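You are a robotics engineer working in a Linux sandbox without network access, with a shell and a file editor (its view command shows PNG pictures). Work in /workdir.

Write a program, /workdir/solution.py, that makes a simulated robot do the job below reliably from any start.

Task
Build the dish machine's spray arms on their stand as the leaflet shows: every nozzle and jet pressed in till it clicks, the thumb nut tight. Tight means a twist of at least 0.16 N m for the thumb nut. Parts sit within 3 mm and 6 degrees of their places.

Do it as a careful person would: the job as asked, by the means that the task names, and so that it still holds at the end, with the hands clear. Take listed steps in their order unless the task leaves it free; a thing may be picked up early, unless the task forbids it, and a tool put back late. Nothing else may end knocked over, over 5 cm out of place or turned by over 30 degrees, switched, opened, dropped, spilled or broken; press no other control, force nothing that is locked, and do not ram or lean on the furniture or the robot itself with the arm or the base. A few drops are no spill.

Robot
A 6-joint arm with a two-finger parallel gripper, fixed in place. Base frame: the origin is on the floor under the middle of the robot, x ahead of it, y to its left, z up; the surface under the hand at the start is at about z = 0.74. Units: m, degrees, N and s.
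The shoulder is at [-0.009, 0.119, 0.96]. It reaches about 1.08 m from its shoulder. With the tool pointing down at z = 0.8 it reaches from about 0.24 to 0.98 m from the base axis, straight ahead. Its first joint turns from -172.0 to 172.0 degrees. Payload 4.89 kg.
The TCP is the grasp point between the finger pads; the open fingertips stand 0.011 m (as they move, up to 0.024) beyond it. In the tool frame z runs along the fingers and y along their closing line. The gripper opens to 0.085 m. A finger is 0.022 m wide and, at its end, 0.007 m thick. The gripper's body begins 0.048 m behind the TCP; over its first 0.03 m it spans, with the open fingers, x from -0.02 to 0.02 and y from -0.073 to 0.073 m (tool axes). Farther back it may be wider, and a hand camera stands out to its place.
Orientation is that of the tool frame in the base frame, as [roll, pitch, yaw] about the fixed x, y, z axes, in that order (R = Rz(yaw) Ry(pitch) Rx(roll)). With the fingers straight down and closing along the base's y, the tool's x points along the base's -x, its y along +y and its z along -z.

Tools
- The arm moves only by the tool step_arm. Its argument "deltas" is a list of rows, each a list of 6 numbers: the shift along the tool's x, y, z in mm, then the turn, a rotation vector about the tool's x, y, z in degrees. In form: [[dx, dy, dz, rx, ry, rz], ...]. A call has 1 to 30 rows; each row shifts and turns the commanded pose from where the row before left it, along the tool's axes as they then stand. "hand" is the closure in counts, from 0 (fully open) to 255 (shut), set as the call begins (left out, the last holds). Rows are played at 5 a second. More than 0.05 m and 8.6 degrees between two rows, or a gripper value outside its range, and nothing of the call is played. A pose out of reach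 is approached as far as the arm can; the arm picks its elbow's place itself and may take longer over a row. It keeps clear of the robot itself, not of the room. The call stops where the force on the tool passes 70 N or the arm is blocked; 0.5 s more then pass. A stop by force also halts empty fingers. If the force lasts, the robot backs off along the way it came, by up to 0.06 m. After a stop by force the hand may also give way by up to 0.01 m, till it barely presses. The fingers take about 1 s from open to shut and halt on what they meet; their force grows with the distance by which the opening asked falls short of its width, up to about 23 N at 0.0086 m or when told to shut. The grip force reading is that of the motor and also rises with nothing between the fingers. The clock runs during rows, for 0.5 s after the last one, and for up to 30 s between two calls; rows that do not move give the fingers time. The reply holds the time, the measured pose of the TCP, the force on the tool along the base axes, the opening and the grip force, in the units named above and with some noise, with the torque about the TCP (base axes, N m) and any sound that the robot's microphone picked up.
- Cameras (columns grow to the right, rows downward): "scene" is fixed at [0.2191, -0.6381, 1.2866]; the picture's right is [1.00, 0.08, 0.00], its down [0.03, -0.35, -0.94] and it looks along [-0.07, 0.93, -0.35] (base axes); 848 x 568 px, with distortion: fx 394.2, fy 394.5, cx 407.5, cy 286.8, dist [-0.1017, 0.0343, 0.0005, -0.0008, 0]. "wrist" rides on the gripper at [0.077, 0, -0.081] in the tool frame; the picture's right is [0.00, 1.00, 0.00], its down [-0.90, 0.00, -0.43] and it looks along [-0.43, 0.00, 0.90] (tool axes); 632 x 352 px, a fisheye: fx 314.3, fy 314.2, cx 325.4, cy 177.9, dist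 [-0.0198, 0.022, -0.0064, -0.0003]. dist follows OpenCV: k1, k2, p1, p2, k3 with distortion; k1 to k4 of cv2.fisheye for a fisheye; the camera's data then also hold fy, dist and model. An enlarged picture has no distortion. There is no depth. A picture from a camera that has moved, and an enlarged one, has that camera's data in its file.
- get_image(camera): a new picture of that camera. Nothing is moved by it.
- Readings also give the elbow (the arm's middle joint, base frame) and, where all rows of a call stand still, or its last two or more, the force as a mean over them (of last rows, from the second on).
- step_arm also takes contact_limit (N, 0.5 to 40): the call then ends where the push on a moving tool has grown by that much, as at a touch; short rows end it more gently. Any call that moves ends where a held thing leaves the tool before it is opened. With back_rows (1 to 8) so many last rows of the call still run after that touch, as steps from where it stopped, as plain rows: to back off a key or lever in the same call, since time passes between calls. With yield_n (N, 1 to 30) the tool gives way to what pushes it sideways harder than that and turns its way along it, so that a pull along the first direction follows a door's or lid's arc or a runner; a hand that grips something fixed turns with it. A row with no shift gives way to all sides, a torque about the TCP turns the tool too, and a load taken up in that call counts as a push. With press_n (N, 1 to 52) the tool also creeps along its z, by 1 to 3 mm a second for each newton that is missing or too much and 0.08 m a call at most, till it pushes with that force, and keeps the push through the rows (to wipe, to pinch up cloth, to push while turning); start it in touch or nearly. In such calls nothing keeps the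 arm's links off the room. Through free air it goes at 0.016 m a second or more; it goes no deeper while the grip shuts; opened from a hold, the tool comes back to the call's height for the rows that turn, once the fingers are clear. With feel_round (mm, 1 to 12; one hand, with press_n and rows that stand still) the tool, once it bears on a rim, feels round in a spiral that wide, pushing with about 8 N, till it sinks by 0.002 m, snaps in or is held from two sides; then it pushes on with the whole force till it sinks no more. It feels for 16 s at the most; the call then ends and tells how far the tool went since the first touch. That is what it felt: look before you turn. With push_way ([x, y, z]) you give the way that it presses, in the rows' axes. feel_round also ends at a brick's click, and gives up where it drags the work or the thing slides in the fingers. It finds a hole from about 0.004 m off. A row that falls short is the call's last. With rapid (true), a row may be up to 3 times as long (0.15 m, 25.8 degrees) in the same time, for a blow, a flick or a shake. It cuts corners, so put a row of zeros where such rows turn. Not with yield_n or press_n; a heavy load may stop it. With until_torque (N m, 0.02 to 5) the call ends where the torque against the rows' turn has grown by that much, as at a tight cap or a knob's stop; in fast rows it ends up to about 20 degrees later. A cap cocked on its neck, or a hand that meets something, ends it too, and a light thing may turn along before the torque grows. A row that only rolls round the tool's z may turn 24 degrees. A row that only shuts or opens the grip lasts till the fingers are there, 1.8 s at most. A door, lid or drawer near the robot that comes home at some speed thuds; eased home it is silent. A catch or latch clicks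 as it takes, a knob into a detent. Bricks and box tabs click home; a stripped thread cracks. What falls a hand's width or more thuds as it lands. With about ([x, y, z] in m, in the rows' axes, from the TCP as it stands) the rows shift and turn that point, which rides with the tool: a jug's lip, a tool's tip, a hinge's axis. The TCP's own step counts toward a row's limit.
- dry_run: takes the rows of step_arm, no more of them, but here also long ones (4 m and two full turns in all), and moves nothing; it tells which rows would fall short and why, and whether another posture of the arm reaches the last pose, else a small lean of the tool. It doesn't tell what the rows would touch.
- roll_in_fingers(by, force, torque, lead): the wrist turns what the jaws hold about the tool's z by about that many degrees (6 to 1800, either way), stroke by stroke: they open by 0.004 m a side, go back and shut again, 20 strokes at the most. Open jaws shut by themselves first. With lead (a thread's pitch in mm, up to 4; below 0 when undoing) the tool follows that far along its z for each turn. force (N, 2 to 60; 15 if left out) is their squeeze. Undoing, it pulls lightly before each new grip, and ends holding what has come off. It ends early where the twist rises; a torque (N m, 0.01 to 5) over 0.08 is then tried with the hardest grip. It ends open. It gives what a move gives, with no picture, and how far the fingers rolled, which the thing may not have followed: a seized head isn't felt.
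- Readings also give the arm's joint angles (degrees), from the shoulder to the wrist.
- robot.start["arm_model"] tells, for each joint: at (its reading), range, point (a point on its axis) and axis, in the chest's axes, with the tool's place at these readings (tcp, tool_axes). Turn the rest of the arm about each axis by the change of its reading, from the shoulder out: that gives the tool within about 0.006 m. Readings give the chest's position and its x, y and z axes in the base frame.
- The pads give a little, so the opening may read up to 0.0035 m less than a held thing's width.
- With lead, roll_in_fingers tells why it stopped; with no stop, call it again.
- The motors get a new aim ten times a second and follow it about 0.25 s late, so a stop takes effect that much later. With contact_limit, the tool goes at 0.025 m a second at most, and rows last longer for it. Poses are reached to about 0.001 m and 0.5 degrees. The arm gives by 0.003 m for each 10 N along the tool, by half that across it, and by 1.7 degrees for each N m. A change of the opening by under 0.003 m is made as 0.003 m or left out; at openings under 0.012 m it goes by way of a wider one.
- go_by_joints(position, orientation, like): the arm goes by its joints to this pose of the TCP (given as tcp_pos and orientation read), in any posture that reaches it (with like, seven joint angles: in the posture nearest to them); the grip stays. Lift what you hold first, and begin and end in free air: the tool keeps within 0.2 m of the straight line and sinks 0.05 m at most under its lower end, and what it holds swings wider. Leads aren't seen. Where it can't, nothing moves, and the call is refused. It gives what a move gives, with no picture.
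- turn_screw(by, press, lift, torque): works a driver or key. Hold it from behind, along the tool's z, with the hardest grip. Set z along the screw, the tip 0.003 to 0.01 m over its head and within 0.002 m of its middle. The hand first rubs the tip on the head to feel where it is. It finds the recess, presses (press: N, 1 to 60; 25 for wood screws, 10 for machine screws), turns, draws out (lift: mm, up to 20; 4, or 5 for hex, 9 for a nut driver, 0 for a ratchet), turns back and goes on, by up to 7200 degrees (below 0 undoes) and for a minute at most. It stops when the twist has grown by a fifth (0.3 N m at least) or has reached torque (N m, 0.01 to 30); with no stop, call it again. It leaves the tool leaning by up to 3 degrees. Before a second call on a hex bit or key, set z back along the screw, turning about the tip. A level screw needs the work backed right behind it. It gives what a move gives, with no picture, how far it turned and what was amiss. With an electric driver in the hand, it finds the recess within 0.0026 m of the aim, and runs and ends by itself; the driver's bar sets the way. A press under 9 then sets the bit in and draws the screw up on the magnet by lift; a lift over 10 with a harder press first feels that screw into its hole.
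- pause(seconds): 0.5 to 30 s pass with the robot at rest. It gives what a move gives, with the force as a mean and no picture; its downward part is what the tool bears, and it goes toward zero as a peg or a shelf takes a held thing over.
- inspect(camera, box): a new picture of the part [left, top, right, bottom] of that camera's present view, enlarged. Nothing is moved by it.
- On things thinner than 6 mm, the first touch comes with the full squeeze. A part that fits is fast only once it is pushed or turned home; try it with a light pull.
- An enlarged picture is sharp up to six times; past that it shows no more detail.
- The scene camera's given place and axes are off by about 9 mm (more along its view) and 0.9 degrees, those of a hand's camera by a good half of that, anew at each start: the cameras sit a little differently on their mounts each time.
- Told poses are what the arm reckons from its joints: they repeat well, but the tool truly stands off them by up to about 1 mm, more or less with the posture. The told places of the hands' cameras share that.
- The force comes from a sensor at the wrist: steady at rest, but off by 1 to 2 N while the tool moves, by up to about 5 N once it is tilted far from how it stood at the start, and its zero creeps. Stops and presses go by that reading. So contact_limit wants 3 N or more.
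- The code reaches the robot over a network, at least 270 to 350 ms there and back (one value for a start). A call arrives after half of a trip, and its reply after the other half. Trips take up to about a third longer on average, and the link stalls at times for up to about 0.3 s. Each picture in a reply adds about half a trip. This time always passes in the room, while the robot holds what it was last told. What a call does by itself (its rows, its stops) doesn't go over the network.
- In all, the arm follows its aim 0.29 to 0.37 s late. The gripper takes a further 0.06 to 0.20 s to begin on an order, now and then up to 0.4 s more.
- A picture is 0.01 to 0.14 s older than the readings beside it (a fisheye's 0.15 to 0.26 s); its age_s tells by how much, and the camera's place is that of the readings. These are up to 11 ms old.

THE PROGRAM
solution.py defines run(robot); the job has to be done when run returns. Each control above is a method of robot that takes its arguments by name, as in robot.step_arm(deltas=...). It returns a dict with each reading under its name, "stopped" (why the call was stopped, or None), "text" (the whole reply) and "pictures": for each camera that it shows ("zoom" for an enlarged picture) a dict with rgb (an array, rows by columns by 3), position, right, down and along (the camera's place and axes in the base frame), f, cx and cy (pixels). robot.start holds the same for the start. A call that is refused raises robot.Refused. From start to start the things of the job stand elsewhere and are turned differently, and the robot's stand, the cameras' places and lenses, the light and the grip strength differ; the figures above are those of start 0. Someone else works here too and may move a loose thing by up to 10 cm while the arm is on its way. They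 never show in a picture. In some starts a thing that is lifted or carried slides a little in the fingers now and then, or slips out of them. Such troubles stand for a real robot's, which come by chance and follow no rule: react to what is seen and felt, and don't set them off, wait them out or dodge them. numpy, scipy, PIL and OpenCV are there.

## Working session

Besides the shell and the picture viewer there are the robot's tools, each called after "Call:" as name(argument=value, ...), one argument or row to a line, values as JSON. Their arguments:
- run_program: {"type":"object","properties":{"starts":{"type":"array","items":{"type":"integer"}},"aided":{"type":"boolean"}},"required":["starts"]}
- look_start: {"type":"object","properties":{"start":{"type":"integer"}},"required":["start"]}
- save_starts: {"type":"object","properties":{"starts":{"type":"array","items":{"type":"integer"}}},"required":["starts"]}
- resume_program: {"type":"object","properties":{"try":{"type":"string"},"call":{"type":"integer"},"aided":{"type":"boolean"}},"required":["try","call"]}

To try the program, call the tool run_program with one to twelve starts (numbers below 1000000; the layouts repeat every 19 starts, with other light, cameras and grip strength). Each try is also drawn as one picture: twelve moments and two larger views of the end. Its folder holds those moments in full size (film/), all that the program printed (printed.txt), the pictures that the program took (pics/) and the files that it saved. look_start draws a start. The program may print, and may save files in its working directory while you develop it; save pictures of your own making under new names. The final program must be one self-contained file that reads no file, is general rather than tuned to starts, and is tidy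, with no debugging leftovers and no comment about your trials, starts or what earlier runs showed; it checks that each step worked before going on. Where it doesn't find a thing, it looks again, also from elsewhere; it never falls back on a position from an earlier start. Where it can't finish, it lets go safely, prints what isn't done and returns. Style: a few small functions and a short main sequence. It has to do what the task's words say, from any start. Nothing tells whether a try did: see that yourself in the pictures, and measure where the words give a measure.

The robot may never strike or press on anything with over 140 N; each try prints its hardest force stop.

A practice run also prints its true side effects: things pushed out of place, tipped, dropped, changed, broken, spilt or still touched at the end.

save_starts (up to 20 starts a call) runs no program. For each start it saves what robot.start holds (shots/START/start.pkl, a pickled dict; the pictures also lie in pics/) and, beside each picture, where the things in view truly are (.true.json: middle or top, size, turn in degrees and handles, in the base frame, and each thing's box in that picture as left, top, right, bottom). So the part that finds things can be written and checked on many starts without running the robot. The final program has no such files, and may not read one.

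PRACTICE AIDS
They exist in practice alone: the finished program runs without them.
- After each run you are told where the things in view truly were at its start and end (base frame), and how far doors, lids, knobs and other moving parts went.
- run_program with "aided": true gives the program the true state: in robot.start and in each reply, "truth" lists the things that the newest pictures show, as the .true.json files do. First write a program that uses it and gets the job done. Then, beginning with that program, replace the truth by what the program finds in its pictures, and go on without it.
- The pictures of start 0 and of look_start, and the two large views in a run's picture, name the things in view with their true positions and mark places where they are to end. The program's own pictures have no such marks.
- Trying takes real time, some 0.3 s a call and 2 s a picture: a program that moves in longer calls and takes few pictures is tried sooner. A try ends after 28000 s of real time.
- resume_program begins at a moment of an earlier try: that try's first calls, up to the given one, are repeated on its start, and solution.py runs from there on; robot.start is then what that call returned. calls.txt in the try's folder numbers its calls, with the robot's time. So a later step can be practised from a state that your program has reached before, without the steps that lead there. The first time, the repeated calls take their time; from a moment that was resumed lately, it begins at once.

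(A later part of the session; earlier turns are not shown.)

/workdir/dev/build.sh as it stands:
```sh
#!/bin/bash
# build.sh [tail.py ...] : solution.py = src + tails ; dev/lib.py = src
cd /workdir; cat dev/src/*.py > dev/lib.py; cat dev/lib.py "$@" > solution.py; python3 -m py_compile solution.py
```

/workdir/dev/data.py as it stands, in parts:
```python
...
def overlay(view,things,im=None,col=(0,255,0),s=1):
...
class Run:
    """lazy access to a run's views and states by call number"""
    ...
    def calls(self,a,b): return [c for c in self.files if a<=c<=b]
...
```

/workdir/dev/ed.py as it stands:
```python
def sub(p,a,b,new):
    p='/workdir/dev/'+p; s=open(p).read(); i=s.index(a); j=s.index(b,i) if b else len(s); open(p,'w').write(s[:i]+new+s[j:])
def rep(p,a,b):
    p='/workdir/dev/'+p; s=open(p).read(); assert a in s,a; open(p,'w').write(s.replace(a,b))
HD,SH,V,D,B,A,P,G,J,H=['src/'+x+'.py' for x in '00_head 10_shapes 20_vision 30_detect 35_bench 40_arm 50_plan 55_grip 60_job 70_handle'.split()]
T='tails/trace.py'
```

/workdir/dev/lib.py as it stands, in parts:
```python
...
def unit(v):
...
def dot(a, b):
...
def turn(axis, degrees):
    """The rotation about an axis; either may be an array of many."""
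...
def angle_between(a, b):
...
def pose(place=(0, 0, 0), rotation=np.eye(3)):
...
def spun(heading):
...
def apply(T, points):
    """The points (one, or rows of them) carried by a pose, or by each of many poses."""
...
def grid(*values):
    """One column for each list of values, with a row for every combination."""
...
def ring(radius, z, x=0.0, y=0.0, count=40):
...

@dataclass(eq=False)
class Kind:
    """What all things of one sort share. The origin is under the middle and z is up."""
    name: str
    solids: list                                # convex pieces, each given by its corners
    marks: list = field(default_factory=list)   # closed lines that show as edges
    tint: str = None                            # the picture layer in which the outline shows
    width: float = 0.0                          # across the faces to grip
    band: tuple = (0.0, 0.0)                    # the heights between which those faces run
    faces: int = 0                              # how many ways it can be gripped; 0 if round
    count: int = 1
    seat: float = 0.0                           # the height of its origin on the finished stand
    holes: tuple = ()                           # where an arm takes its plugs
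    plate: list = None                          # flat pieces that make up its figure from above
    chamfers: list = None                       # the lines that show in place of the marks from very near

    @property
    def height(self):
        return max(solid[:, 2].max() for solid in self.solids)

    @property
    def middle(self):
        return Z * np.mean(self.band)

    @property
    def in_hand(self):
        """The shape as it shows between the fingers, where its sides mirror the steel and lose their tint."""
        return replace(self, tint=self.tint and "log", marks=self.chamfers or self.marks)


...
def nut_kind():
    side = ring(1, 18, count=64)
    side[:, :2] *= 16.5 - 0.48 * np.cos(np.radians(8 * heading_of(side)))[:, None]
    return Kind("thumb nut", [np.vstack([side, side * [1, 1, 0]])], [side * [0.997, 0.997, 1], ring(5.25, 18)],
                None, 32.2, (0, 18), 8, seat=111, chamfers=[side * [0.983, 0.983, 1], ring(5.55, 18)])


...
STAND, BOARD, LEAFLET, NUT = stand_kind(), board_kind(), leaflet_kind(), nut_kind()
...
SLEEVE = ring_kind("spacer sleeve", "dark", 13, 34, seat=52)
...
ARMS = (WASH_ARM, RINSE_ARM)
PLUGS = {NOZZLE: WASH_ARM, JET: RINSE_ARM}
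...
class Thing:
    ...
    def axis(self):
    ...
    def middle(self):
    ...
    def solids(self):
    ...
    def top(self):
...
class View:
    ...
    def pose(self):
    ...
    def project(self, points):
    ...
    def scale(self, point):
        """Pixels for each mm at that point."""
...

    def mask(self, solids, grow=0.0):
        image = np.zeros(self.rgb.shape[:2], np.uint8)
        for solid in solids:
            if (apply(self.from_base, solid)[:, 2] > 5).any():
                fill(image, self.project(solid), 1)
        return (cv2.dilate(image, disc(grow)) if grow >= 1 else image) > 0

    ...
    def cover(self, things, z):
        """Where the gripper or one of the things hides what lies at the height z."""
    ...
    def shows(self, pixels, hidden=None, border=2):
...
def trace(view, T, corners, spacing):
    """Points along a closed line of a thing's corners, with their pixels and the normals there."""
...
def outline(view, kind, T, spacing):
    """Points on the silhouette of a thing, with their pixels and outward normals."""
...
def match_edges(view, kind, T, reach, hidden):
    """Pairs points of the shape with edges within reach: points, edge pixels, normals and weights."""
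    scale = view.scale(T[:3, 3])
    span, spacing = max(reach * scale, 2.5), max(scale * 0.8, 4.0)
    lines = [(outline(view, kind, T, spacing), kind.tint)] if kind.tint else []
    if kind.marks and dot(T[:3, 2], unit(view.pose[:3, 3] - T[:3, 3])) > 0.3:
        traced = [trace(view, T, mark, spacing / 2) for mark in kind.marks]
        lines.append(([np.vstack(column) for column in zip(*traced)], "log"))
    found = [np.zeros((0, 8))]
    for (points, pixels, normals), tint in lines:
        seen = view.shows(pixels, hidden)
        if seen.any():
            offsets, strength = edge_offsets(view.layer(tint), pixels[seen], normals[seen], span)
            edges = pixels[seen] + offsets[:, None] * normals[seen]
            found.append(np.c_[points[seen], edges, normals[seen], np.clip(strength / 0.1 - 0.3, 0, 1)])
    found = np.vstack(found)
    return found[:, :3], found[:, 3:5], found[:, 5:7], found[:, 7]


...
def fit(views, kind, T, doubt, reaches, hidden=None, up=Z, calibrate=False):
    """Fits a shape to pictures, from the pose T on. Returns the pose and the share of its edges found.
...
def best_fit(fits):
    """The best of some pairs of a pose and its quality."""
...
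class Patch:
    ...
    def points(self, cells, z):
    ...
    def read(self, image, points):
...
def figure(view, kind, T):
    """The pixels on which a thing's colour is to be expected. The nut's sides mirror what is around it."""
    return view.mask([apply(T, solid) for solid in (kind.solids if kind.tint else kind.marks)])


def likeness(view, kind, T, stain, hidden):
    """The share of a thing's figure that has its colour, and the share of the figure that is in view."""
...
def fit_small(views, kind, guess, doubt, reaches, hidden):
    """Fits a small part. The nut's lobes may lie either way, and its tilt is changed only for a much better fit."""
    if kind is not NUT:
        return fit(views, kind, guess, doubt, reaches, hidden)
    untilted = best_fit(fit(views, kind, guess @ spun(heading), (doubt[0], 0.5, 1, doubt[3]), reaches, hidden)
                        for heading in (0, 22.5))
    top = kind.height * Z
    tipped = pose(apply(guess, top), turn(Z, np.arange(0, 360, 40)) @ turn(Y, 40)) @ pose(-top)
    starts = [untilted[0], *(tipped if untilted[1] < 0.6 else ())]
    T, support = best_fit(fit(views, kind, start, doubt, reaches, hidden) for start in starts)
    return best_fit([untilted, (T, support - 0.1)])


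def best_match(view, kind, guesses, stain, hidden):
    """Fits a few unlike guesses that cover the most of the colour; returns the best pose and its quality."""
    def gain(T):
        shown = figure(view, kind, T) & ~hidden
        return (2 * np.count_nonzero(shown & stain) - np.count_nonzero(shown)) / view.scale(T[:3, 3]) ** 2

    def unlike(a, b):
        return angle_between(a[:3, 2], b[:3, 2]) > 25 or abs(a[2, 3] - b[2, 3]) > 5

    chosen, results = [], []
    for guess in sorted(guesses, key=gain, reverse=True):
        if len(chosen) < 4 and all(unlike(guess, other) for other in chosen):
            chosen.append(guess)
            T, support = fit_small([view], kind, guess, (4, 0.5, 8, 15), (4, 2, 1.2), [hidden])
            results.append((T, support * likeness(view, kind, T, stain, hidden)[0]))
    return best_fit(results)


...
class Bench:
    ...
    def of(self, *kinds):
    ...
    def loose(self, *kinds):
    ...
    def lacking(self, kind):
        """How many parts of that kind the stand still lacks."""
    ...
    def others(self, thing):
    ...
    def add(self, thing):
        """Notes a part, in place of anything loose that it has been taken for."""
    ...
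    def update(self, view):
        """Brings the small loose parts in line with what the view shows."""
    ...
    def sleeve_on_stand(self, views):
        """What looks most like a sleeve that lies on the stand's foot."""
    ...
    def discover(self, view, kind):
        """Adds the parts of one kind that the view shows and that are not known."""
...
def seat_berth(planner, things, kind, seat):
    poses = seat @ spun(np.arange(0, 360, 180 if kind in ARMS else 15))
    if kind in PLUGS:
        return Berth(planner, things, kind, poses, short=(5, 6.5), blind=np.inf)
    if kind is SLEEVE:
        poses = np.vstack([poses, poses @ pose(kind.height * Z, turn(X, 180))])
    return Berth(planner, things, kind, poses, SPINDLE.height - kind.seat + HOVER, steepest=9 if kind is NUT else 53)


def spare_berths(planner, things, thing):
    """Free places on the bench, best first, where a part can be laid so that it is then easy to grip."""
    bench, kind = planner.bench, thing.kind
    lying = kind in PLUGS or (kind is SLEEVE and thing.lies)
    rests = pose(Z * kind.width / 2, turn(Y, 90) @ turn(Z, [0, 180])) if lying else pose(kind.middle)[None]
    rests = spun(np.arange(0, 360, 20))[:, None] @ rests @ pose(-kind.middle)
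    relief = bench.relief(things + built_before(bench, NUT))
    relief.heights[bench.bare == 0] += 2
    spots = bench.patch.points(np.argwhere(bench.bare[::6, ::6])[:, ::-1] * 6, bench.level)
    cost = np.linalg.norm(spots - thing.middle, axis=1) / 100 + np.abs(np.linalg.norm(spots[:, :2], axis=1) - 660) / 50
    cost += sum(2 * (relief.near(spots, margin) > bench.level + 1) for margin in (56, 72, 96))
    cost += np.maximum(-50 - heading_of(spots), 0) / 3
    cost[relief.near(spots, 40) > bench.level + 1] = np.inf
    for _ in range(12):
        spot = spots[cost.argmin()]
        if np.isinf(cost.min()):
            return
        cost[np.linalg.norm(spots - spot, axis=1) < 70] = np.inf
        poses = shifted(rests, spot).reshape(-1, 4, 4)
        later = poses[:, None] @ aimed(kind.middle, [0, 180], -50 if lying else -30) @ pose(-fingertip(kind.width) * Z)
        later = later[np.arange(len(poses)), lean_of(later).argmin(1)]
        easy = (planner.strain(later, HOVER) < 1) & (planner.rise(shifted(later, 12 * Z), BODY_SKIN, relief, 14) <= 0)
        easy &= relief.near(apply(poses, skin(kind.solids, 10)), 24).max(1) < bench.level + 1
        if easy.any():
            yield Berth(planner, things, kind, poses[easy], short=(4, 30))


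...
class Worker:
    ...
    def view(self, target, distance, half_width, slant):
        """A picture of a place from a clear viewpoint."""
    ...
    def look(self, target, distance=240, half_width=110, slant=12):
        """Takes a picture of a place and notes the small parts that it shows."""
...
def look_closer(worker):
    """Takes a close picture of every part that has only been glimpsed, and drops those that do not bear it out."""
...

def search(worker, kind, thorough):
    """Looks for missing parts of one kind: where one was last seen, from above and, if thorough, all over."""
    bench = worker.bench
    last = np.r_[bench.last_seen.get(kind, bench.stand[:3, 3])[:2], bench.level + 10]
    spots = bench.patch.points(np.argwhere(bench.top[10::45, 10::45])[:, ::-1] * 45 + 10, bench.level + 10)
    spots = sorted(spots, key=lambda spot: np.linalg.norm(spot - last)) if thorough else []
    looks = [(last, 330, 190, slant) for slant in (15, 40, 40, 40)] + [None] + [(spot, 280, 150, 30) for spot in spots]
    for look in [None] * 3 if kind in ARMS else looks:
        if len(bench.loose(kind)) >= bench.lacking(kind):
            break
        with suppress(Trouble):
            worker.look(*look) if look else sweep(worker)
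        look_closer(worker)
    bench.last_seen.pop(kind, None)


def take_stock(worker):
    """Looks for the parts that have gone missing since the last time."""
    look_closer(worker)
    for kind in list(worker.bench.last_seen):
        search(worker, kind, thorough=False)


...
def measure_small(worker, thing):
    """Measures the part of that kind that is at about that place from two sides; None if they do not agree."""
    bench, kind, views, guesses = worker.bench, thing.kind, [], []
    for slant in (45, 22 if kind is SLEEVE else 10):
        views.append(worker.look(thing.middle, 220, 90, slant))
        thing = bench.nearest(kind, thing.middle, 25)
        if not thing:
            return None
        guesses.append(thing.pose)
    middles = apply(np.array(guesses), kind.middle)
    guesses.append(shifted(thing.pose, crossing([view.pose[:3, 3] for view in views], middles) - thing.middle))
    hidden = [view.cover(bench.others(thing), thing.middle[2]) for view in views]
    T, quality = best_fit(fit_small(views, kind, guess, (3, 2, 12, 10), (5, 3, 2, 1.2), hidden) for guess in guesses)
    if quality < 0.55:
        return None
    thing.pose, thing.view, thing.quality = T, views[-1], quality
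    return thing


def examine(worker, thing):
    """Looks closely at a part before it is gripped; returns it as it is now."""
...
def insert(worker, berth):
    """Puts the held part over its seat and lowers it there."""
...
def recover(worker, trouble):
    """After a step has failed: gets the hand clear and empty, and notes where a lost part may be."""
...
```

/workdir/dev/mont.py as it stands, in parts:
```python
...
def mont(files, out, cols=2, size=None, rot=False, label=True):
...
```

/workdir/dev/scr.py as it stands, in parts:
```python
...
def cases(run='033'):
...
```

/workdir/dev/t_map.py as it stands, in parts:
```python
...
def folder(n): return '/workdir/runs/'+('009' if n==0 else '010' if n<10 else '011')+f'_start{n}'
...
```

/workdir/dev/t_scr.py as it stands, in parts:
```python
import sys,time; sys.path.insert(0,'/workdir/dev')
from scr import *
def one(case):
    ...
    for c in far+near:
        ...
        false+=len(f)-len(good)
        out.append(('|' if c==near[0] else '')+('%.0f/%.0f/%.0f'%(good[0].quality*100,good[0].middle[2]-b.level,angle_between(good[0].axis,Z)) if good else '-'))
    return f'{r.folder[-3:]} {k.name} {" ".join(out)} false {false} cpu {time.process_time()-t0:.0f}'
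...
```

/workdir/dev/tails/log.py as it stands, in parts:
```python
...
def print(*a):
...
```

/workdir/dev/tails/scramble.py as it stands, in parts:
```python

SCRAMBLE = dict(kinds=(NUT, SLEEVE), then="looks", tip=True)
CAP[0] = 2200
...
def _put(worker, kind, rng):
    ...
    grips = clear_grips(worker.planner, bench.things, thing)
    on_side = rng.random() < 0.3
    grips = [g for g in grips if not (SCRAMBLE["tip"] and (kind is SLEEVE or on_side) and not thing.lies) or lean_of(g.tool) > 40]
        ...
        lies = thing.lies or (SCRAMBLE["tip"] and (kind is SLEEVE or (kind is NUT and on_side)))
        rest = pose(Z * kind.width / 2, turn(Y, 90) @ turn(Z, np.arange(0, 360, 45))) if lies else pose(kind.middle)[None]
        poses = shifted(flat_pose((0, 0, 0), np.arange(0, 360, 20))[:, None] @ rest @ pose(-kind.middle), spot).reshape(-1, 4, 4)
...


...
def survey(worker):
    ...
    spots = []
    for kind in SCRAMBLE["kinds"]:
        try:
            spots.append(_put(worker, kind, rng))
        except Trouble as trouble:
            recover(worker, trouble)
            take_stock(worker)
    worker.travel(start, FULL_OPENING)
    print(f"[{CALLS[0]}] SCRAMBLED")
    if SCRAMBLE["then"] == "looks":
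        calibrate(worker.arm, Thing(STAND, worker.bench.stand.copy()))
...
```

```bash
cd /workdir && cat > /tmp/e3.py <<'E'
import sys; sys.path.insert(0,'/workdir/dev')
from ed import *
sub(J,'def search(worker, kind, thorough):','def take_stock','''def search_stand(worker, kind):
    """Looks at the stand from all round; a sleeve that lies on it shows only by its outline."""
    bench = worker.bench
    views = [worker.look(apply(bench.stand, 15 * Z), 330, 190, slant) for slant in (15, 40, 25, 40, 25)]
    if kind is SLEEVE and not any(thing.is_sure for thing in bench.loose(SLEEVE)):
        bench.add(bench.sleeve_on_stand(views))
        examine(worker, bench.things[-1])


def search(worker, kind, thorough):
    """Looks for missing parts of one kind: where one was last seen, on the stand, from above and maybe all over."""
    bench = worker.bench
    last = np.r_[bench.last_seen.get(kind, bench.stand[:3, 3])[:2], bench.level + 10]
    spots = bench.patch.points(np.argwhere(bench.top[10::45, 10::45])[:, ::-1] * 45 + 10, bench.level + 10)
    spots = sorted(spots, key=lambda spot: np.linalg.norm(spot - last)) if thorough else []
    steps = [partial(worker.look, last, 330, 190, slant) for slant in (15, 40, 40, 40) if kind in bench.last_seen]
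    steps += [partial(search_stand, worker, kind), partial(sweep, worker)]
    steps += [partial(worker.look, spot, 280, 150, 30) for spot in spots]
    for step in [partial(sweep, worker)] * 3 if kind in ARMS else steps:
        if len(bench.loose(kind)) >= bench.lacking(kind):
            break
        with suppress(Trouble):
            step()
        look_closer(worker)
    bench.last_seen.pop(kind, None)


''')
E
python3 /tmp/e3.py && dev/build.sh && cat > /tmp/tip8.py <<'E'
import sys,copy; sys.path.insert(0,'/workdir/dev')
from scr import *
r=Run('036_start5')
for c in (240,250,270):
    v=r.view(c); b=r.bench(c); b.things=[t for t in b.things if t.kind is not NUT]
    t0=time.process_time(); b.discover(v,NUT); print(c,v.scale(np.array([986,65,754.])),[(t.middle,round(t.quality,2),t.axis) for t in b.of(NUT)],time.process_time()-t0)
E
python3 /tmp/tip8.py; python3 dev/t_scr.py 037 | grep nut; python3 dev/t_scr.py 033 | grep nut; grep nut /tmp/scr_base.txt
```

```text
240 2.255168607129854 [(array([985.9,  68.5, 752.1]), np.float64(0.77), array([ 0.5, -0.4,  0.7]))] 3.0522023359999997
250 2.26361165334628 [(array([986. ,  68.9, 752.1]), np.float64(0.75), array([ 0.5, -0.4,  0.7]))] 2.595502415
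270 2.7603819636236198 [(array([985.3,  68.2, 752.1]), np.float64(0.74), array([ 0.5, -0.4,  0.7]))] 0.3828527450000001
t12 thumb nut - - - - - - - - - |- - - - - - - - false 17 cpu 16
t14 thumb nut 83/11/23 86/9/20 82/9/23 84/9/22 86/9/22 85/9/22 - 81/9/22 - 81/9/22 |84/9/21 79/11/23 88/9/23 89/11/24 78/11/27 83/11/24 85/12/24 88/9/23 false 0 cpu 19
t15 thumb nut 90/9/24 90/9/25 90/9/25 88/9/23 89/11/25 89/9/23 90/9/17 90/9/19 90/9/23 90/9/25 |90/9/24 90/9/25 79/9/25 84/9/25 - 74/9/11 90/11/26 90/11/25 false 0 cpu 20
t17 thumb nut 82/11/21 76/9/0 87/11/22 87/9/21 67/10/18 84/9/19 - 88/9/20 76/9/20 |80/9/19 82/11/22 77/9/26 85/11/22 89/9/23 89/9/22 82/12/24 77/10/17 false 1 cpu 18
rt2 thumb nut 84/9/0 70/9/1 68/9/1 71/9/1 75/9/0 76/9/0 68/9/0 74/9/1 76/9/0 |69/9/1 79/9/0 77/9/1 66/9/0 - 75/9/0 84/8/1 81/9/1 false 1 cpu 16
rt4 thumb nut 87/11/66 78/11/31 73/9/31 84/11/33 77/11/28 |84/11/34 81/9/30 78/11/33 77/9/10 - 82/9/33 - 83/11/33 false 0 cpu 15
rt7 thumb nut 81/9/1 85/11/19 - 88/9/19 75/9/17 86/11/19 77/9/17 81/11/19 69/9/17 |85/11/19 84/11/20 68/10/19 82/11/19 86/10/21 87/11/20 89/12/20 78/10/16 false 0 cpu 22
rt8 thumb nut 73/11/20 77/9/1 81/11/20 84/11/21 75/11/37 82/11/20 80/9/18 87/9/19 77/11/25 |86/9/1 64/10/20 78/11/26 86/11/21 89/11/22 70/9/1 82/10/22 79/11/21 false 1 cpu 15
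rt0 thumb nut 71/15/1 72/15/1 86/9/2 76/15/0 79/15/1 68/15/1 76/15/1 86/15/1 76/15/0 79/15/0 |75/15/0 73/15/1 92/15/1 97/15/1 100/15/1 89/15/1 91/15/1 89/15/1 false 0 cpu 21
rt1 thumb nut 85/15/1 89/15/1 81/15/1 82/15/0 72/15/2 84/15/1 85/15/2 80/15/0 84/15/0 |82/15/0 81/15/1 100/15/1 97/15/1 100/15/0 94/15/1 98/15/1 96/15/0 false 1 cpu 18
t10 thumb nut 89/15/2 84/15/2 92/15/2 87/15/1 88/15/2 91/15/1 90/15/1 92/15/2 90/15/1 95/15/1 |91/15/0 94/15/3 97/15/3 96/15/3 100/15/4 98/16/1 98/15/4 98/15/3 false 0 cpu 19
t12 thumb nut 91/15/0 96/15/0 92/15/1 92/15/0 - 81/15/0 92/15/1 84/15/1 90/15/1 |91/15/0 91/15/1 100/15/1 98/15/0 99/15/1 100/15/1 95/15/1 89/15/0 false 0 cpu 19
rt4 thumb nut 98/15/1 98/15/1 96/15/1 96/15/0 - 92/15/0 97/15/1 91/15/0 |96/15/0 92/15/1 99/15/0 98/15/0 100/15/0 96/15/1 100/15/0 99/15/0 false 0 cpu 23
rt5 thumb nut 81/17/1 |78/17/1 86/17/1 88/17/0 91/17/0 90/17/1 75/17/1 85/17/1 82/17/1 false 1 cpu 28
rt6 thumb nut 100/15/0 97/15/1 98/15/1 94/15/0 - 93/15/1 99/15/1 88/15/0 91/15/0 |96/15/1 98/15/1 95/15/1 90/15/1 99/15/1 87/15/0 98/15/1 93/15/0 false 0 cpu 23
rt7 thumb nut 85/15/1 73/15/0 75/15/3 87/15/1 74/15/2 85/15/1 83/15/1 80/15/2 64/15/1 |80/15/1 85/15/4 78/15/3 81/16/8 87/16/8 91/15/2 95/15/5 87/15/8 false 0 cpu 22
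rt0 thumb nut 71/15/1 72/15/1 86/9/2 76/15/0 79/15/1 68/15/1 76/15/1 86/15/1 76/15/0 79/15/0 |75/15/0 73/15/1 92/15/1 97/15/1 100/15/1 89/15/1 91/15/1 89/15/1 false 0 cpu 12
rt1 thumb nut 85/15/1 89/15/1 81/15/1 82/15/0 72/15/2 84/15/1 85/15/2 80/15/0 84/15/0 |82/15/0 81/15/1 100/15/1 97/15/1 100/15/0 94/15/1 98/15/1 96/15/0 false 1 cpu 10
t10 thumb nut 89/15/2 84/15/2 92/15/2 87/15/1 88/15/2 91/15/1 90/15/1 92/15/2 90/15/1 95/15/1 |91/15/0 94/15/3 97/15/3 96/15/3 100/15/4 98/16/1 98/15/4 98/15/3 false 0 cpu 9
t12 thumb nut 91/15/0 96/15/0 92/15/1 92/15/0 - 81/15/0 92/15/1 84/15/1 90/15/1 |91/15/0 91/15/1 100/15/1 98/15/0 99/15/1 100/15/1 95/15/1 89/15/0 false 0 cpu 9
rt4 thumb nut 98/15/1 98/15/1 96/15/1 96/15/0 - 92/15/0 97/15/1 91/15/0 |96/15/0 92/15/1 99/15/0 98/15/0 100/15/0 96/15/1 100/15/0 99/15/0 false 0 cpu 10
rt5 thumb nut 81/17/1 |78/17/1 86/17/1 88/17/0 91/17/0 90/17/1 75/17/1 85/17/1 82/17/1 false 1 cpu 12
rt6 thumb nut 100/15/0 97/15/1 98/15/1 94/15/0 - 93/15/1 99/15/1 88/15/0 91/15/0 |96/15/1 98/15/1 95/15/1 90/15/1 99/15/1 87/15/0 98/15/1 93/15/0 false 0 cpu 9
rt7 thumb nut 85/15/1 73/15/0 75/15/3 87/15/1 74/15/2 85/15/1 83/15/1 80/15/2 64/15/1 |80/15/1 85/15/4 78/15/3 81/16/8 87/16/8 91/15/2 95/15/5 87/15/8 false 0 cpu 8
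```

```bash
cd /workdir && cat > /tmp/nut1.py <<'E'
import sys,copy; sys.path.insert(0,'/workdir/dev')
from scr import *
r,k,p,far,near=[c for c in cases('037') if c[0].folder.endswith('start2') and c[1] is NUT][0]
b=r.bench(near[0]); b.things=[t for t in b.things if t.kind is not k]
views=[r.view(c) for c in near[3:]]
b.discover(views[2],NUT); t=b.of(NUT)[0]; print(t.middle,t.quality)
side=NUT.solids[0][:64]
best=[]
for h in (11,12,13):
  for R in (9,9.5,10,10.5):
    K=replace(NUT,marks=[side*[0.997,0.997,h/18],ring(R,18),ring(5.25,18)])
    T,q=best_fit(fit(views,K,t.pose@spun(a),(3,0.3,1,10),(4,3,2,1.2)) for a in (0,22))
    best.append((q,h,R,T)); print(h,R,round(q,2),T[2,3]-b.level)
q,h,R,T=max(best,key=lambda x:x[0]); K=replace(NUT,marks=[side*[0.997,0.997,h/18],ring(R,18),ring(5.25,18)],solids=[])
ims=[]
for ov in (0,1):
  for v in views[1:]:
    im=cv2.resize(v.rgb[...,::-1],None,fx=3,fy=3,interpolation=cv2.INTER_CUBIC)
    if ov: overlay(v,[Thing(K,T)],im,s=3)
    hh=int(24*v.scale(p)*3); ims.append(cv2.getRectSubPix(im,(2*hh,2*hh),tuple(map(float,v.project(apply(T,12*Z))*3))))
mont(ims,'v/nutflip.png',4,380)
E
python3 /tmp/nut1.py
```

```text
[613.9 183.2 750. ] 0.7506588702340172
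11 9 0.42 1.3654242395080018
11 9.5 0.5 1.106680753551359
11 10 0.55 1.3542991358804102
11 10.5 0.58 1.3151322455504442
12 9 0.49 0.9982256526183164
12 9.5 0.56 0.8763618999996652
12 10 0.65 1.041551477314215
12 10.5 0.69 1.078564553061483
13 9 0.59 0.3774979892199326
13 9.5 0.65 0.43068391384417737
13 10 0.75 0.4595126241288199
13 10.5 0.78 0.5877315599404938
```

View /workdir/v/nutflip.png

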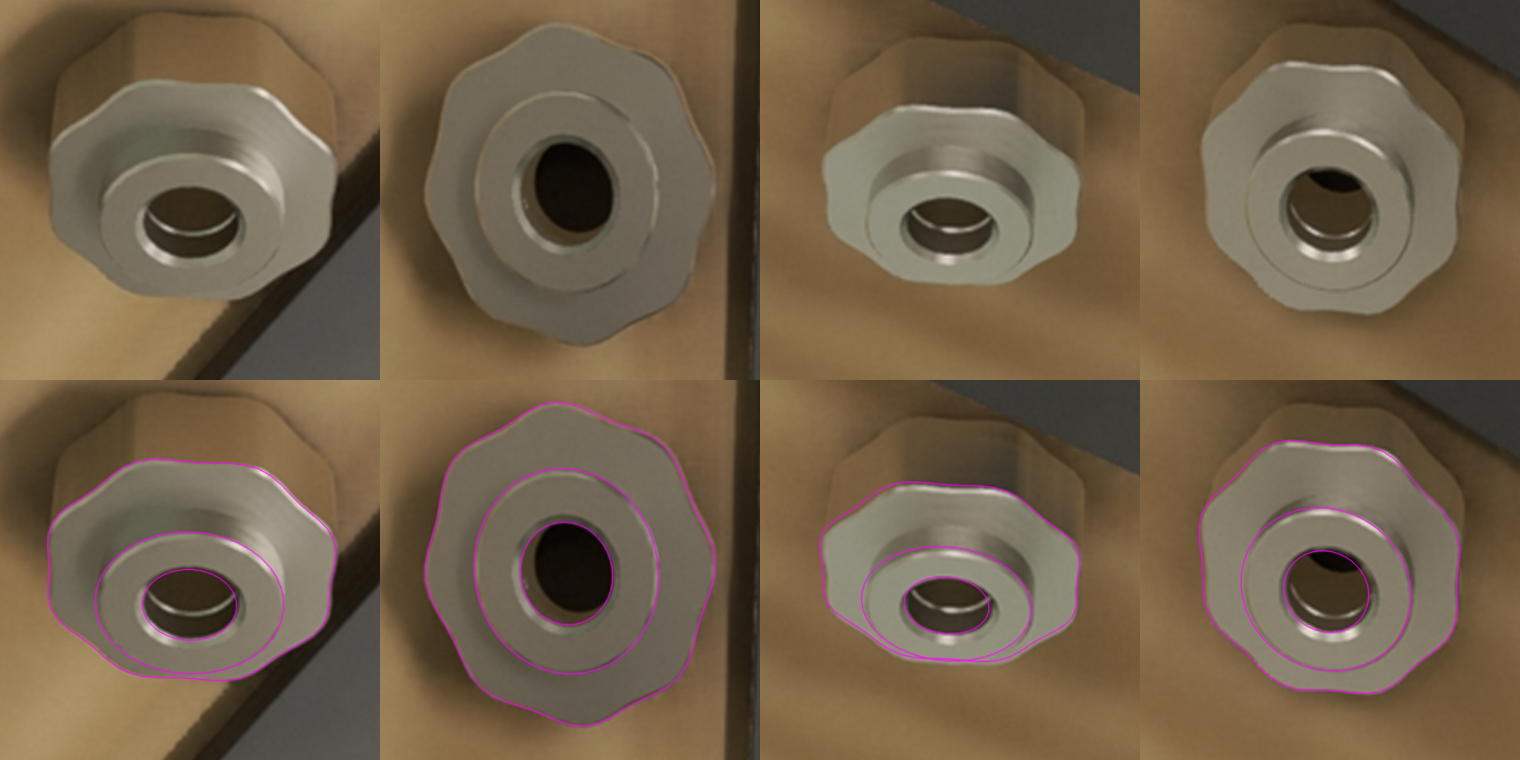

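```bash
cd /workdir && cat > /tmp/nut2.py <<'E'
exec(open('/tmp/nut1.py').read().split('best=[]')[0])
for h in (13.5,14,14.5):
  for R in (9.9,10.2,10.5):
    s=''
    for rh in (5.25,5.6,6.0):
      K=replace(NUT,marks=[side*[0.997,0.997,h/18],ring(R,18),ring(rh,18)])
      T,q=best_fit(fit(views,K,t.pose@spun(a),(3,0.3,1,10),(4,3,2,1.2)) for a in (0,22))
      s+=f' {rh}: {q:.2f} z {T[2,3]-b.level:.1f}'
    print(h,R,s)
K=replace(NUT,marks=[side*[0.997,0.997,14/18],ring(10.2,18),ring(5.6,18)])
def comp(r,cs,t):
    out=''
    for c in cs:
        v=r.view(c)
        if not v.shows(v.project(t.middle),v.hand,20): continue
        qs=[best_fit(fit([v],kk,t.pose@spun(a),(4,0.5,1,15),(4,2,1.2),[v.hand]) for a in (0,22.5))[1] for kk in (NUT,K)]
        out+=' %.0f/%.0f'%(qs[0]*100,qs[1]*100)
    print(out)
comp(r,far+near,t)
for r,k,p,far,near in cases('033'):
    if k is NUT:
        b=r.bench(near[0]); b.things=[t for t in b.things if t.kind is not k]; b.discover(r.view(near[5]),NUT); comp(r,far+near,b.of(NUT)[0])
E
python3 /tmp/nut2.py
```

```text
[613.9 183.2 750. ] 0.7506588702340172
13.5 9.9  5.25: 0.73 z 0.1 5.6: 0.67 z 0.1 6.0: 0.61 z 0.1
13.5 10.2  5.25: 0.76 z 0.2 5.6: 0.70 z 0.2 6.0: 0.62 z 0.2
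13.5 10.5  5.25: 0.76 z 0.3 5.6: 0.71 z 0.3 6.0: 0.63 z 0.3
14 9.9  5.25: 0.70 z -0.2 5.6: 0.64 z -0.2 6.0: 0.58 z -0.3
14 10.2  5.25: 0.74 z -0.1 5.6: 0.67 z -0.1 6.0: 0.62 z -0.2
14 10.5  5.25: 0.71 z 0.0 5.6: 0.68 z 0.1 6.0: 0.59 z 0.1
14.5 9.9  5.25: 0.67 z -0.5 5.6: 0.62 z -0.5 6.0: 0.57 z -0.6
14.5 10.2  5.25: 0.71 z -0.4 5.6: 0.63 z -0.4 6.0: 0.58 z -0.4
14.5 10.5  5.25: 0.66 z -0.2 5.6: 0.64 z -0.2 6.0: 0.57 z -0.3
 90/81 74/83 79/85 77/88 35/80 83/90 74/89 83/91 83/91 76/92 86/82 83/86 70/79 84/75 82/78 90/77 87/91
 76/58 74/50 89/57 80/47 83/51 74/50 82/56 90/59 79/56 84/56 79/47 79/48 92/57 98/54 100/52 92/48 95/48 93/50
 86/49 92/55 83/58 85/56 76/55 80/66 90/58 88/54 85/57 85/56 83/55 86/54 100/54 99/53 100/52 98/49 100/51 97/53
 90/54 90/56 95/55 88/56 88/54 94/58 99/60 99/55 93/60 100/59 93/58 96/53 98/55 99/52 100/35 100/54 97/53 100/54
 91/54 95/59 93/56 92/55 69/45 81/49 95/59 84/53 90/55 91/57 94/54 100/55 98/54 100/52 100/57 96/50 89/46
 99/51 100/58 99/55 98/56 66/36 96/55 100/59 93/59 99/58 96/49 100/54 100/54 100/52 97/53 100/52 99/52
 86/66 79/47 91/47 92/50 94/48 93/47 82/46 88/42 83/41
 99/57 98/58 99/51 95/57 74/30 95/55 100/60 90/53 94/56 96/58 100/53 96/52 89/45 99/53 86/49 99/53 91/48
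 89/60 74/50 76/55 88/53 75/35 85/58 83/57 85/58 68/33 81/50 94/39 88/49 84/39 89/37 96/53 99/43 93/40
```

```bash
cd /workdir && cat > /tmp/e4.py <<'E'
import sys; sys.path.insert(0,'/workdir/dev')
from ed import *
rep(SH,'''    chamfers: list = None                       # the lines that show in place of the marks from very near
''','''    chamfers: list = None                       # the lines that show in place of the marks from very near
    underside: list = ()                        # the lines that show from below
''')
rep(SH,'''chamfers=[side * [0.983, 0.983, 1], ring(5.55, 18)])
''','''chamfers=[side * [0.983, 0.983, 1], ring(5.55, 18)],
                underside=[side * [0.997, 0.997, 0.25], ring(10.3, 0), ring(5.25, 0)])
''')
rep(V,'''    def mask(self, solids, grow=0.0):
''','''    def marks(self, kind, T):
        """The lines on that end of a thing which faces the camera."""
        facing = dot(T[:3, 2], unit(self.pose[:3, 3] - T[:3, 3]))
        return kind.marks if facing > 0.3 else kind.underside if facing < -0.3 else ()

    def mask(self, solids, grow=0.0):
''')
rep(V,'''    if kind.marks and dot(T[:3, 2], unit(view.pose[:3, 3] - T[:3, 3])) > 0.3:
        traced = [trace(view, T, mark, spacing / 2) for mark in kind.marks]
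        lines.append''','''    traced = [trace(view, T, mark, spacing / 2) for mark in view.marks(kind, T)]
    if traced:
        lines.append''')
rep(D,'(kind.solids if kind.tint else kind.marks)','(kind.solids if kind.tint else view.marks(kind, T))')
rep(D,'''    top = kind.height * Z
    tipped = pose(apply(guess, top), turn(Z, np.arange(0, 360, 40)) @ turn(Y, 40)) @ pose(-top)
''','''    top, (heading, tilt) = kind.height * Z, grid(np.arange(0, 360, 40), (40, 85))
    tipped = pose(apply(guess, top), turn(Z, heading) @ turn(Y, tilt)) @ pose(-top)
''')
rep(D,'''def best_match(view''','''def right_way_round(views, T, hidden):
    """Tells the nut's ends apart. Its boss matches less well than its top, and is allowed for that."""
    fits = [fit(views, NUT, guess, (2, 2, 3, 10), (3, 2, 1.2), hidden) for guess in (T, T @ turned_over(NUT))]
    boss = [np.mean([view.marks(NUT, guess) is NUT.underside for view in views]) for guess, _ in fits]
    return T if fits[0][1] + 0.15 * boss[0] >= fits[1][1] + 0.15 * boss[1] else fits[1][0]


def best_match(view''')
rep(SH,'''@dataclass(eq=False)
class Thing:''','''def turned_over(kind):
    return pose(kind.height * Z, turn(X, 180))


@dataclass(eq=False)
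class Thing:''')
rep(G,'poses @ pose(kind.height * Z, turn(X, 180))','poses @ turned_over(kind)')
rep(G,'''    lying = kind in PLUGS or (kind is SLEEVE and thing.lies)
''','''    lying = kind in PLUGS or (kind is SLEEVE and thing.lies) or (kind is NUT and thing.axis[2] < -0.4)
''')
rep(J,'''    thing.pose, thing.view, thing.quality = T, views[-1], quality
    return thing
''','''    thing.pose = right_way_round(views, T, hidden) if kind is NUT else T
    thing.view, thing.quality = views[-1], quality
    return thing
''')
E
python3 /tmp/e4.py && dev/build.sh && cat > /tmp/tip9.py <<'E'
import sys,copy; sys.path.insert(0,'/workdir/dev')
from scr import *
class W:
    def __init__(s,b,views): s.bench,s.views=b,list(views)
    def look(s,*a):
        v=s.views.pop(0); s.bench.update(v); return v
def one(case):
    r,k,p,far,near=case; t0=time.process_time()
    b=r.bench(near[0]); b.things=[t for t in b.things if t.kind is not k]
    for c in near[:4]:
        if not b.of(NUT): b.discover(r.view(c),NUT)
    t=max(b.of(NUT),key=lambda t:t.quality); b.things=[x for x in b.things if x.kind is not k or x is t]
    out=[]
    for pair in ((4,5),(6,5),(6,7),(4,7)):
        m=measure_small(W(b,[r.view(near[i]) for i in pair]),t)
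        out.append((f' {m.quality:.2f} tilt {angle_between(m.axis,Z):.0f} z {m.middle[2]-b.level:.1f}' if m else ' None'))
    return f'{r.folder[-3:]} {" |".join(out)} cpu {time.process_time()-t0:.0f}'
C=[c for run in ('037','033') for c in cases(run) if c[1] is NUT and not (run=='037' and c[0].folder[-3:] in('rt0','t11'))]
def idx(i): return one(C[i])
from multiprocessing import Pool
with Pool(2) as p:
    for s in p.imap(idx,range(len(C))): print(s,flush=True)
E
python3 /tmp/tip9.py
```

```text
t12  0.94 tilt 2 z 9.2 | 0.96 tilt 2 z 8.7 | 0.93 tilt 1 z 8.9 | 0.85 tilt 2 z 9.0 cpu 5
t14  0.93 tilt 25 z 12.2 | 0.96 tilt 24 z 12.0 | 0.96 tilt 24 z 12.4 | 0.90 tilt 24 z 12.0 cpu 10
t15  0.93 tilt 26 z 12.7 | 1.00 tilt 26 z 12.7 | 1.00 tilt 26 z 13.4 | 0.94 tilt 25 z 12.9 cpu 9
t17  0.99 tilt 22 z 12.4 | 0.98 tilt 23 z 12.7 | 0.94 tilt 23 z 13.1 | 0.96 tilt 22 z 12.5 cpu 7
rt2  0.78 tilt 180 z 9.1 | 0.82 tilt 179 z 9.8 | 0.86 tilt 179 z 10.1 | 0.86 tilt 180 z 9.0 cpu 6
rt4  0.93 tilt 33 z 11.0 | 0.93 tilt 33 z 10.9 | 0.95 tilt 33 z 10.9 | 0.95 tilt 33 z 10.8 cpu 10
rt7  0.95 tilt 21 z 11.6 | 0.95 tilt 21 z 11.9 | 0.91 tilt 21 z 11.9 | 0.89 tilt 20 z 11.1 cpu 7
rt8  0.95 tilt 21 z 12.1 | 0.94 tilt 22 z 12.2 | 0.92 tilt 22 z 12.4 | 0.90 tilt 21 z 12.3 cpu 6
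rt0  0.96 tilt 0 z 15.0 | 0.94 tilt 1 z 14.5 | 0.94 tilt 0 z 14.4 | 0.96 tilt 0 z 14.8 cpu 4
rt1  0.99 tilt 0 z 15.0 | 0.91 tilt 1 z 15.1 | 0.98 tilt 1 z 15.4 | 0.99 tilt 0 z 14.7 cpu 12
t10  0.97 tilt 5 z 16.1 | 0.97 tilt 5 z 16.0 | 0.98 tilt 5 z 16.1 | 0.99 tilt 5 z 16.2 cpu 11
t12  0.97 tilt 1 z 15.2 | 0.99 tilt 1 z 14.9 | 0.92 tilt 1 z 15.1 | 0.94 tilt 1 z 15.1 cpu 6
rt4  0.92 tilt 1 z 15.9 | 0.96 tilt 1 z 16.0 | 0.97 tilt 0 z 16.0 | 1.00 tilt 1 z 16.0 cpu 8
rt5  0.88 tilt 1 z 16.9 | 0.80 tilt 1 z 17.2 | 0.82 tilt 2 z 17.5 | 0.88 tilt 1 z 17.4 cpu 13
rt6  0.89 tilt 1 z 14.8 | 0.96 tilt 1 z 14.7 | 0.95 tilt 1 z 15.6 | 0.95 tilt 1 z 15.2 cpu 7
rt7  0.97 tilt 7 z 15.4 | 0.95 tilt 8 z 15.5 | 0.89 tilt 8 z 15.1 | 0.94 tilt 8 z 15.2 cpu 5
```

```bash
cd /workdir && grep -n -B8 -A2 "Setback" runs/037_start0/trace.txt | cut -c1-220 | tail -14; grep -n -B8 -A2 "Setback" runs/037_start11/trace.txt | cut -c1-220 | tail -14; cat dev/tails/trace.py | head -70
```

```text
1-[17] sweep 
2-[55] survey -> stand [579.9 368.3 741.2] cam [ -0.8   6.2 -13.9] [-0.8  0.1 -0.1] counts [1, 1, 1, 1, 6, 1, 1, 4, 1, 1] cpu 44
3-[59] examine -> thumb nut [919.3  17.6 749.9] tilt 2 q0.80
4-[59] take lean 2U cost 0.0 room 10 cover 15.0
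5:Setback: the thumb nut is not where it was.
6-[66] examine -> spacer sleeve [813.6 434.9 758.6] tilt 1 q0.84
7-[66] take lean 44T cost 5.0 room 10 cover 13.5
1-[17] sweep 
2-[49] survey -> stand [579.2 226.2 740.9] cam [-3.8 -1.7  4.2] [0.2 0.1 0.3] counts [1, 1, 1, 1, 6, 1, 1, 4, 1, 1] cpu 39
3-[53] examine -> thumb nut [ 707.2 -168.6  750.4] tilt 1 q0.95
4-[53] take lean 44U cost 5.9 room 10 cover 13.0
5:Setback: the thumb nut is not where it was.
6-[60] examine -> spacer sleeve [784.1 237.7 758.3] tilt 1 q0.86
7-[60] take lean 44T cost 7.0 room 10 cover 13.5


def _wrap(name, before=None, after=None):
    f = globals()[name]

    def g(*a, **k):
        if before:
            print(f"[{CALLS[0]}] {name}", before(*a, **k))
        r = f(*a, **k)
        if after:
            s = after(r, *a, **k)
            if s is not None:
                print(f"[{CALLS[0]}] {name} ->", s)
        return r
    globals()[name] = g


def _th(t):
    return f"{t.kind.name} {t.middle} tilt {angle_between(t.axis, Z):.0f} q{t.quality:.2f}"


def _tool(T):
    return f"lean {lean_of(T):.0f}{'T' if T[2, 0] > 0 else 'U'}"


def _held(w):
    h = w.held
    return f"mid {h.middle} slant {np.degrees(np.arctan2(h.axis[0], -h.axis[2])):.1f} skew {np.degrees(h.axis[1]):.1f} q{h.quality:.2f} w{w.arm.opening:.1f}"


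def _dump(w, name):
    b = w.bench
    pickle.dump((w.arm.camera.error, w.arm.camera.gain, b.top + b.bare, b.ground, [(x.kind.name, x.pose) for x in b.things]), open(name, "wb"))


def _inhand(r, w):
    show("hand", r, [Thing(w.held.kind, r.tool @ w.held.pose)])
    return _held(w)


def _again(r, w, t):
    return _th(t)


def _survey(r, w):
    _dump(w, "bench.pkl")
    e = w.arm.camera.error
    return f"stand {w.bench.stand[:3, 3]} cam {e[:3, 3]} {rv(e)} counts {[len(w.bench.of(k)) for k in (BOARD, LEAFLET, *ORDER)]} cpu {time.process_time():.0f}"


_wrap("survey", after=_survey)
_wrap("search", before=None, after=lambda r, w, k, **o: None if len(w.bench.loose(k)) == w.bench.lacking(k) else f"{k.name} {[x.middle for x in w.bench.loose(k)]} lacking {w.bench.lacking(k)}")
_wrap("sweep", before=lambda w, *a: "")
_wrap("examine", after=lambda r, w, t: _th(r))
_wrap("set_aside", before=lambda w, t: (_dump(w, f"b{CALLS[0]}.pkl"), t.kind.name)[1])
_wrap("take", before=lambda w, t, g: f"{_tool(g.tool)} cost {g.cost:.1f} room {g.opening - t.kind.width:.0f}{' ROUGH' if g.rough else ''} cover {pad_cover(t.kind, (inverse(g.tool) @ t.pose)[None])[0]}")
_wrap("measure_again", after=_again)
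_wrap("measure_in_hand", before=None, after=_inhand)
_wrap("hole_shift", after=lambda r, *a: r)
_wrap("sink", after=lambda r, arm, goal, e: f"left {r:.1f} at {arm.pose[:2, 3]} track {(arm.pose - goal)[:2, 3]}")
_wrap("work_in", after=lambda r, w, tool, e: f"{r} {_tool(tool)} off {w.arm.pose[:3, 3] - tool[:3, 3]} enough {e:.1f} F {np.array(w.arm.reading['wrist_force'])}")
_wrap("height_over_seat", after=lambda r, w, k, s: f"{k.name} {r if r is None else round(r, 1)}")
_wrap("press_home", after=lambda r, w, *a: f"{w.arm.heard}")
_wrap("install", after=lambda r, w, k, s: f"DONE {k.name} t {w.arm.reading['clock']:.0f} cpu {time.process_time():.0f}")
_push = Arm.push


def _pushed(self, force, poses=None, **o):
    p = self.pose
    _push(self, force, poses, **o)
```

```bash
cd /workdir && cat > /tmp/ma.py <<'E'
import sys; sys.path.insert(0,'/workdir/dev')
from scr import *
ims=[]
for name,c in (('037_start0',61),('037_start11',55)):
    r=Run(name); b=r.bench(c); t=b.of(NUT)[0]
    for cc in r.calls(c-3,c+1):
        v=r.view(cc); h=v.cover(b.others(t),t.middle[2])
        T,q=fit([v],NUT,t.pose,(2,0.5,1,4),(3,2,1.2),[h])
        print(name,cc,q,likeness(v,NUT,t.pose,False,h),apply(T,NUT.middle)-t.middle, v.scale(t.middle))
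        im=v.rgb[...,::-1].copy(); im[h]//=2; ims.append(overlay(v,[t],im))
mont(ims,'v/ma.png',4,400)
E
python3 /tmp/ma.py
```

```text
037_start0 59 0.9137975188925582 (np.float64(0.0), np.float64(0.9950982666943665)) [ 0.   0.3 -0.1] 3.3151723620244167
037_start0 61 0.0 (np.float64(0.0), np.float64(0.8043321452894799)) [0. 0. 0.] 6.471663639293435
037_start11 53 0.91015625 (np.float64(0.0), np.float64(0.9441878075305705)) [-0.3 -0.2 -0.5] 3.5897721014349377
037_start11 55 0.13944756252322518 (np.float64(0.0), np.float64(0.389833224057332)) [ 0.1  1.1 -0.1] 7.277228202870736
```

View /workdir/v/ma.png

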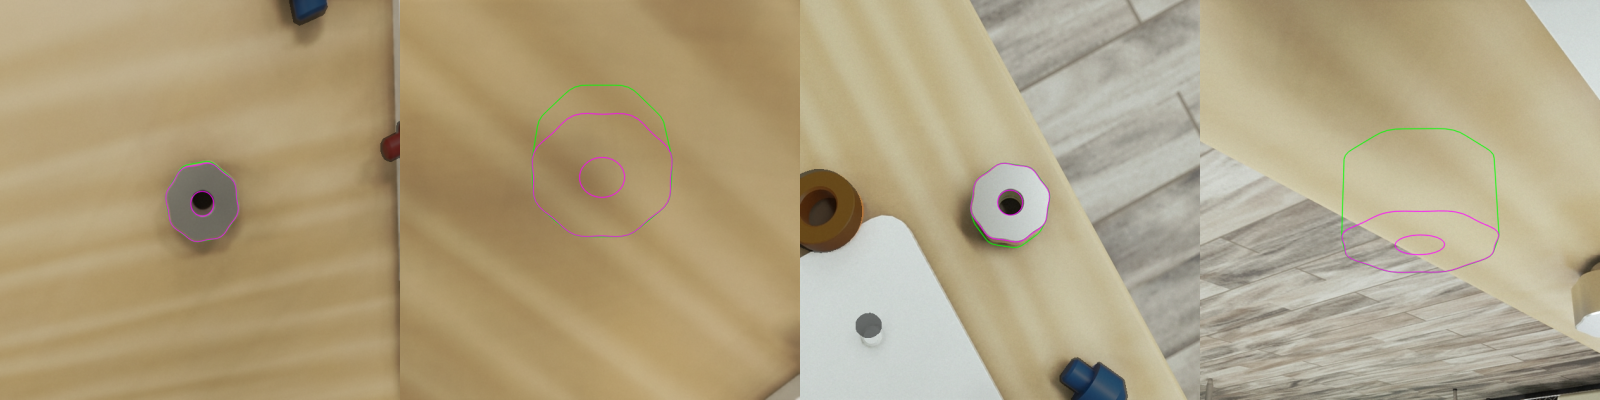

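```bash
cd /workdir && python3 - <<'E'
p='dev/tails/scramble.py'; s=open(p).read()
s=s.replace('then="looks", tip=True','then="job", tip=True')
s=s.replace('on_side = rng.random() < 0.3','on_side = rng.random() < 0.8')
s=s.replace('turn(Y, 90) @ turn(Z, np.arange(0, 360, 45))','turn(Y, 100 if kind is NUT else 90) @ turn(Z, np.arange(0, 360, 45))')
s=s.replace('''    for kind in SCRAMBLE["kinds"]:
        try:
            spots.append(_put(worker, kind, rng))
        except Trouble as trouble:
            recover(worker, trouble)
            take_stock(worker)
''','''    for kind in SCRAMBLE["kinds"]:
        for _ in range(2):
            try:
                spots.append(_put(worker, kind, rng))
                break
            except Trouble as trouble:
                recover(worker, trouble)
                take_stock(worker)
''')
open(p,'w').write(s)
E
dev/build.sh dev/tails/log.py dev/tails/trace.py dev/tails/scramble.py; cat dev/tails/log.py | head -40; cat dev/tr.sh
```

```text
import pickle, time, re
_LOG = open("trace.txt", "w")
say = print


def print(*a):
    say(*a, file=_LOG, flush=True)


np.set_printoptions(precision=1, suppress=True, linewidth=200)
_call = Arm.call
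CALLS = [0]
VERBOSE = [False]


def _logged(self, control, **a):
    before = self.aim
    r = _call(self, control, **a)
    CALLS[0] += 1
    rd = self.reading
    if VERBOSE[0] or (r and 'as much as was asked' not in r):
        opts = {k: v for k, v in a.items() if k != "deltas"}
        print(f"  [{CALLS[0]}] {control} n{len(a.get('deltas', []))} {opts} pos {self.pose[:3, 3]} F {np.array(rd['wrist_force'])} T {np.round(rd['torque'], 2).tolist()} w {self.opening:.1f} stop {r}")
    extra = [l for l in rd["text"].split("\n") if not re.match(r"(clock|tcp_pos|orientation|wrist_force|torque|gripper_|joint angles|elbow|chest)", l)]
    if extra and (VERBOSE[0] or any("heard" in l and "snap" not in l for l in extra)):
        print("     text:", " | ".join(extra)[:400])
    return r


Arm.call = _logged
_picture = Arm.picture


def _pic(self, *a):
    v = _picture(self, *a)
    CALLS[0] += 1
    v.name = CALLS[0]
    return v
#!/bin/bash
# tr.sh NNN : the retries of each start of a run
for d in /workdir/runs/$1_start*; do echo "== $(basename $d) $(grep -c DONE $d/trace.txt)"; grep -n "^Setback\|^Trying\|^Stopped\|Traceback\|thud\|work_in -> False" $d/trace.txt | cut -c1-110; done
```

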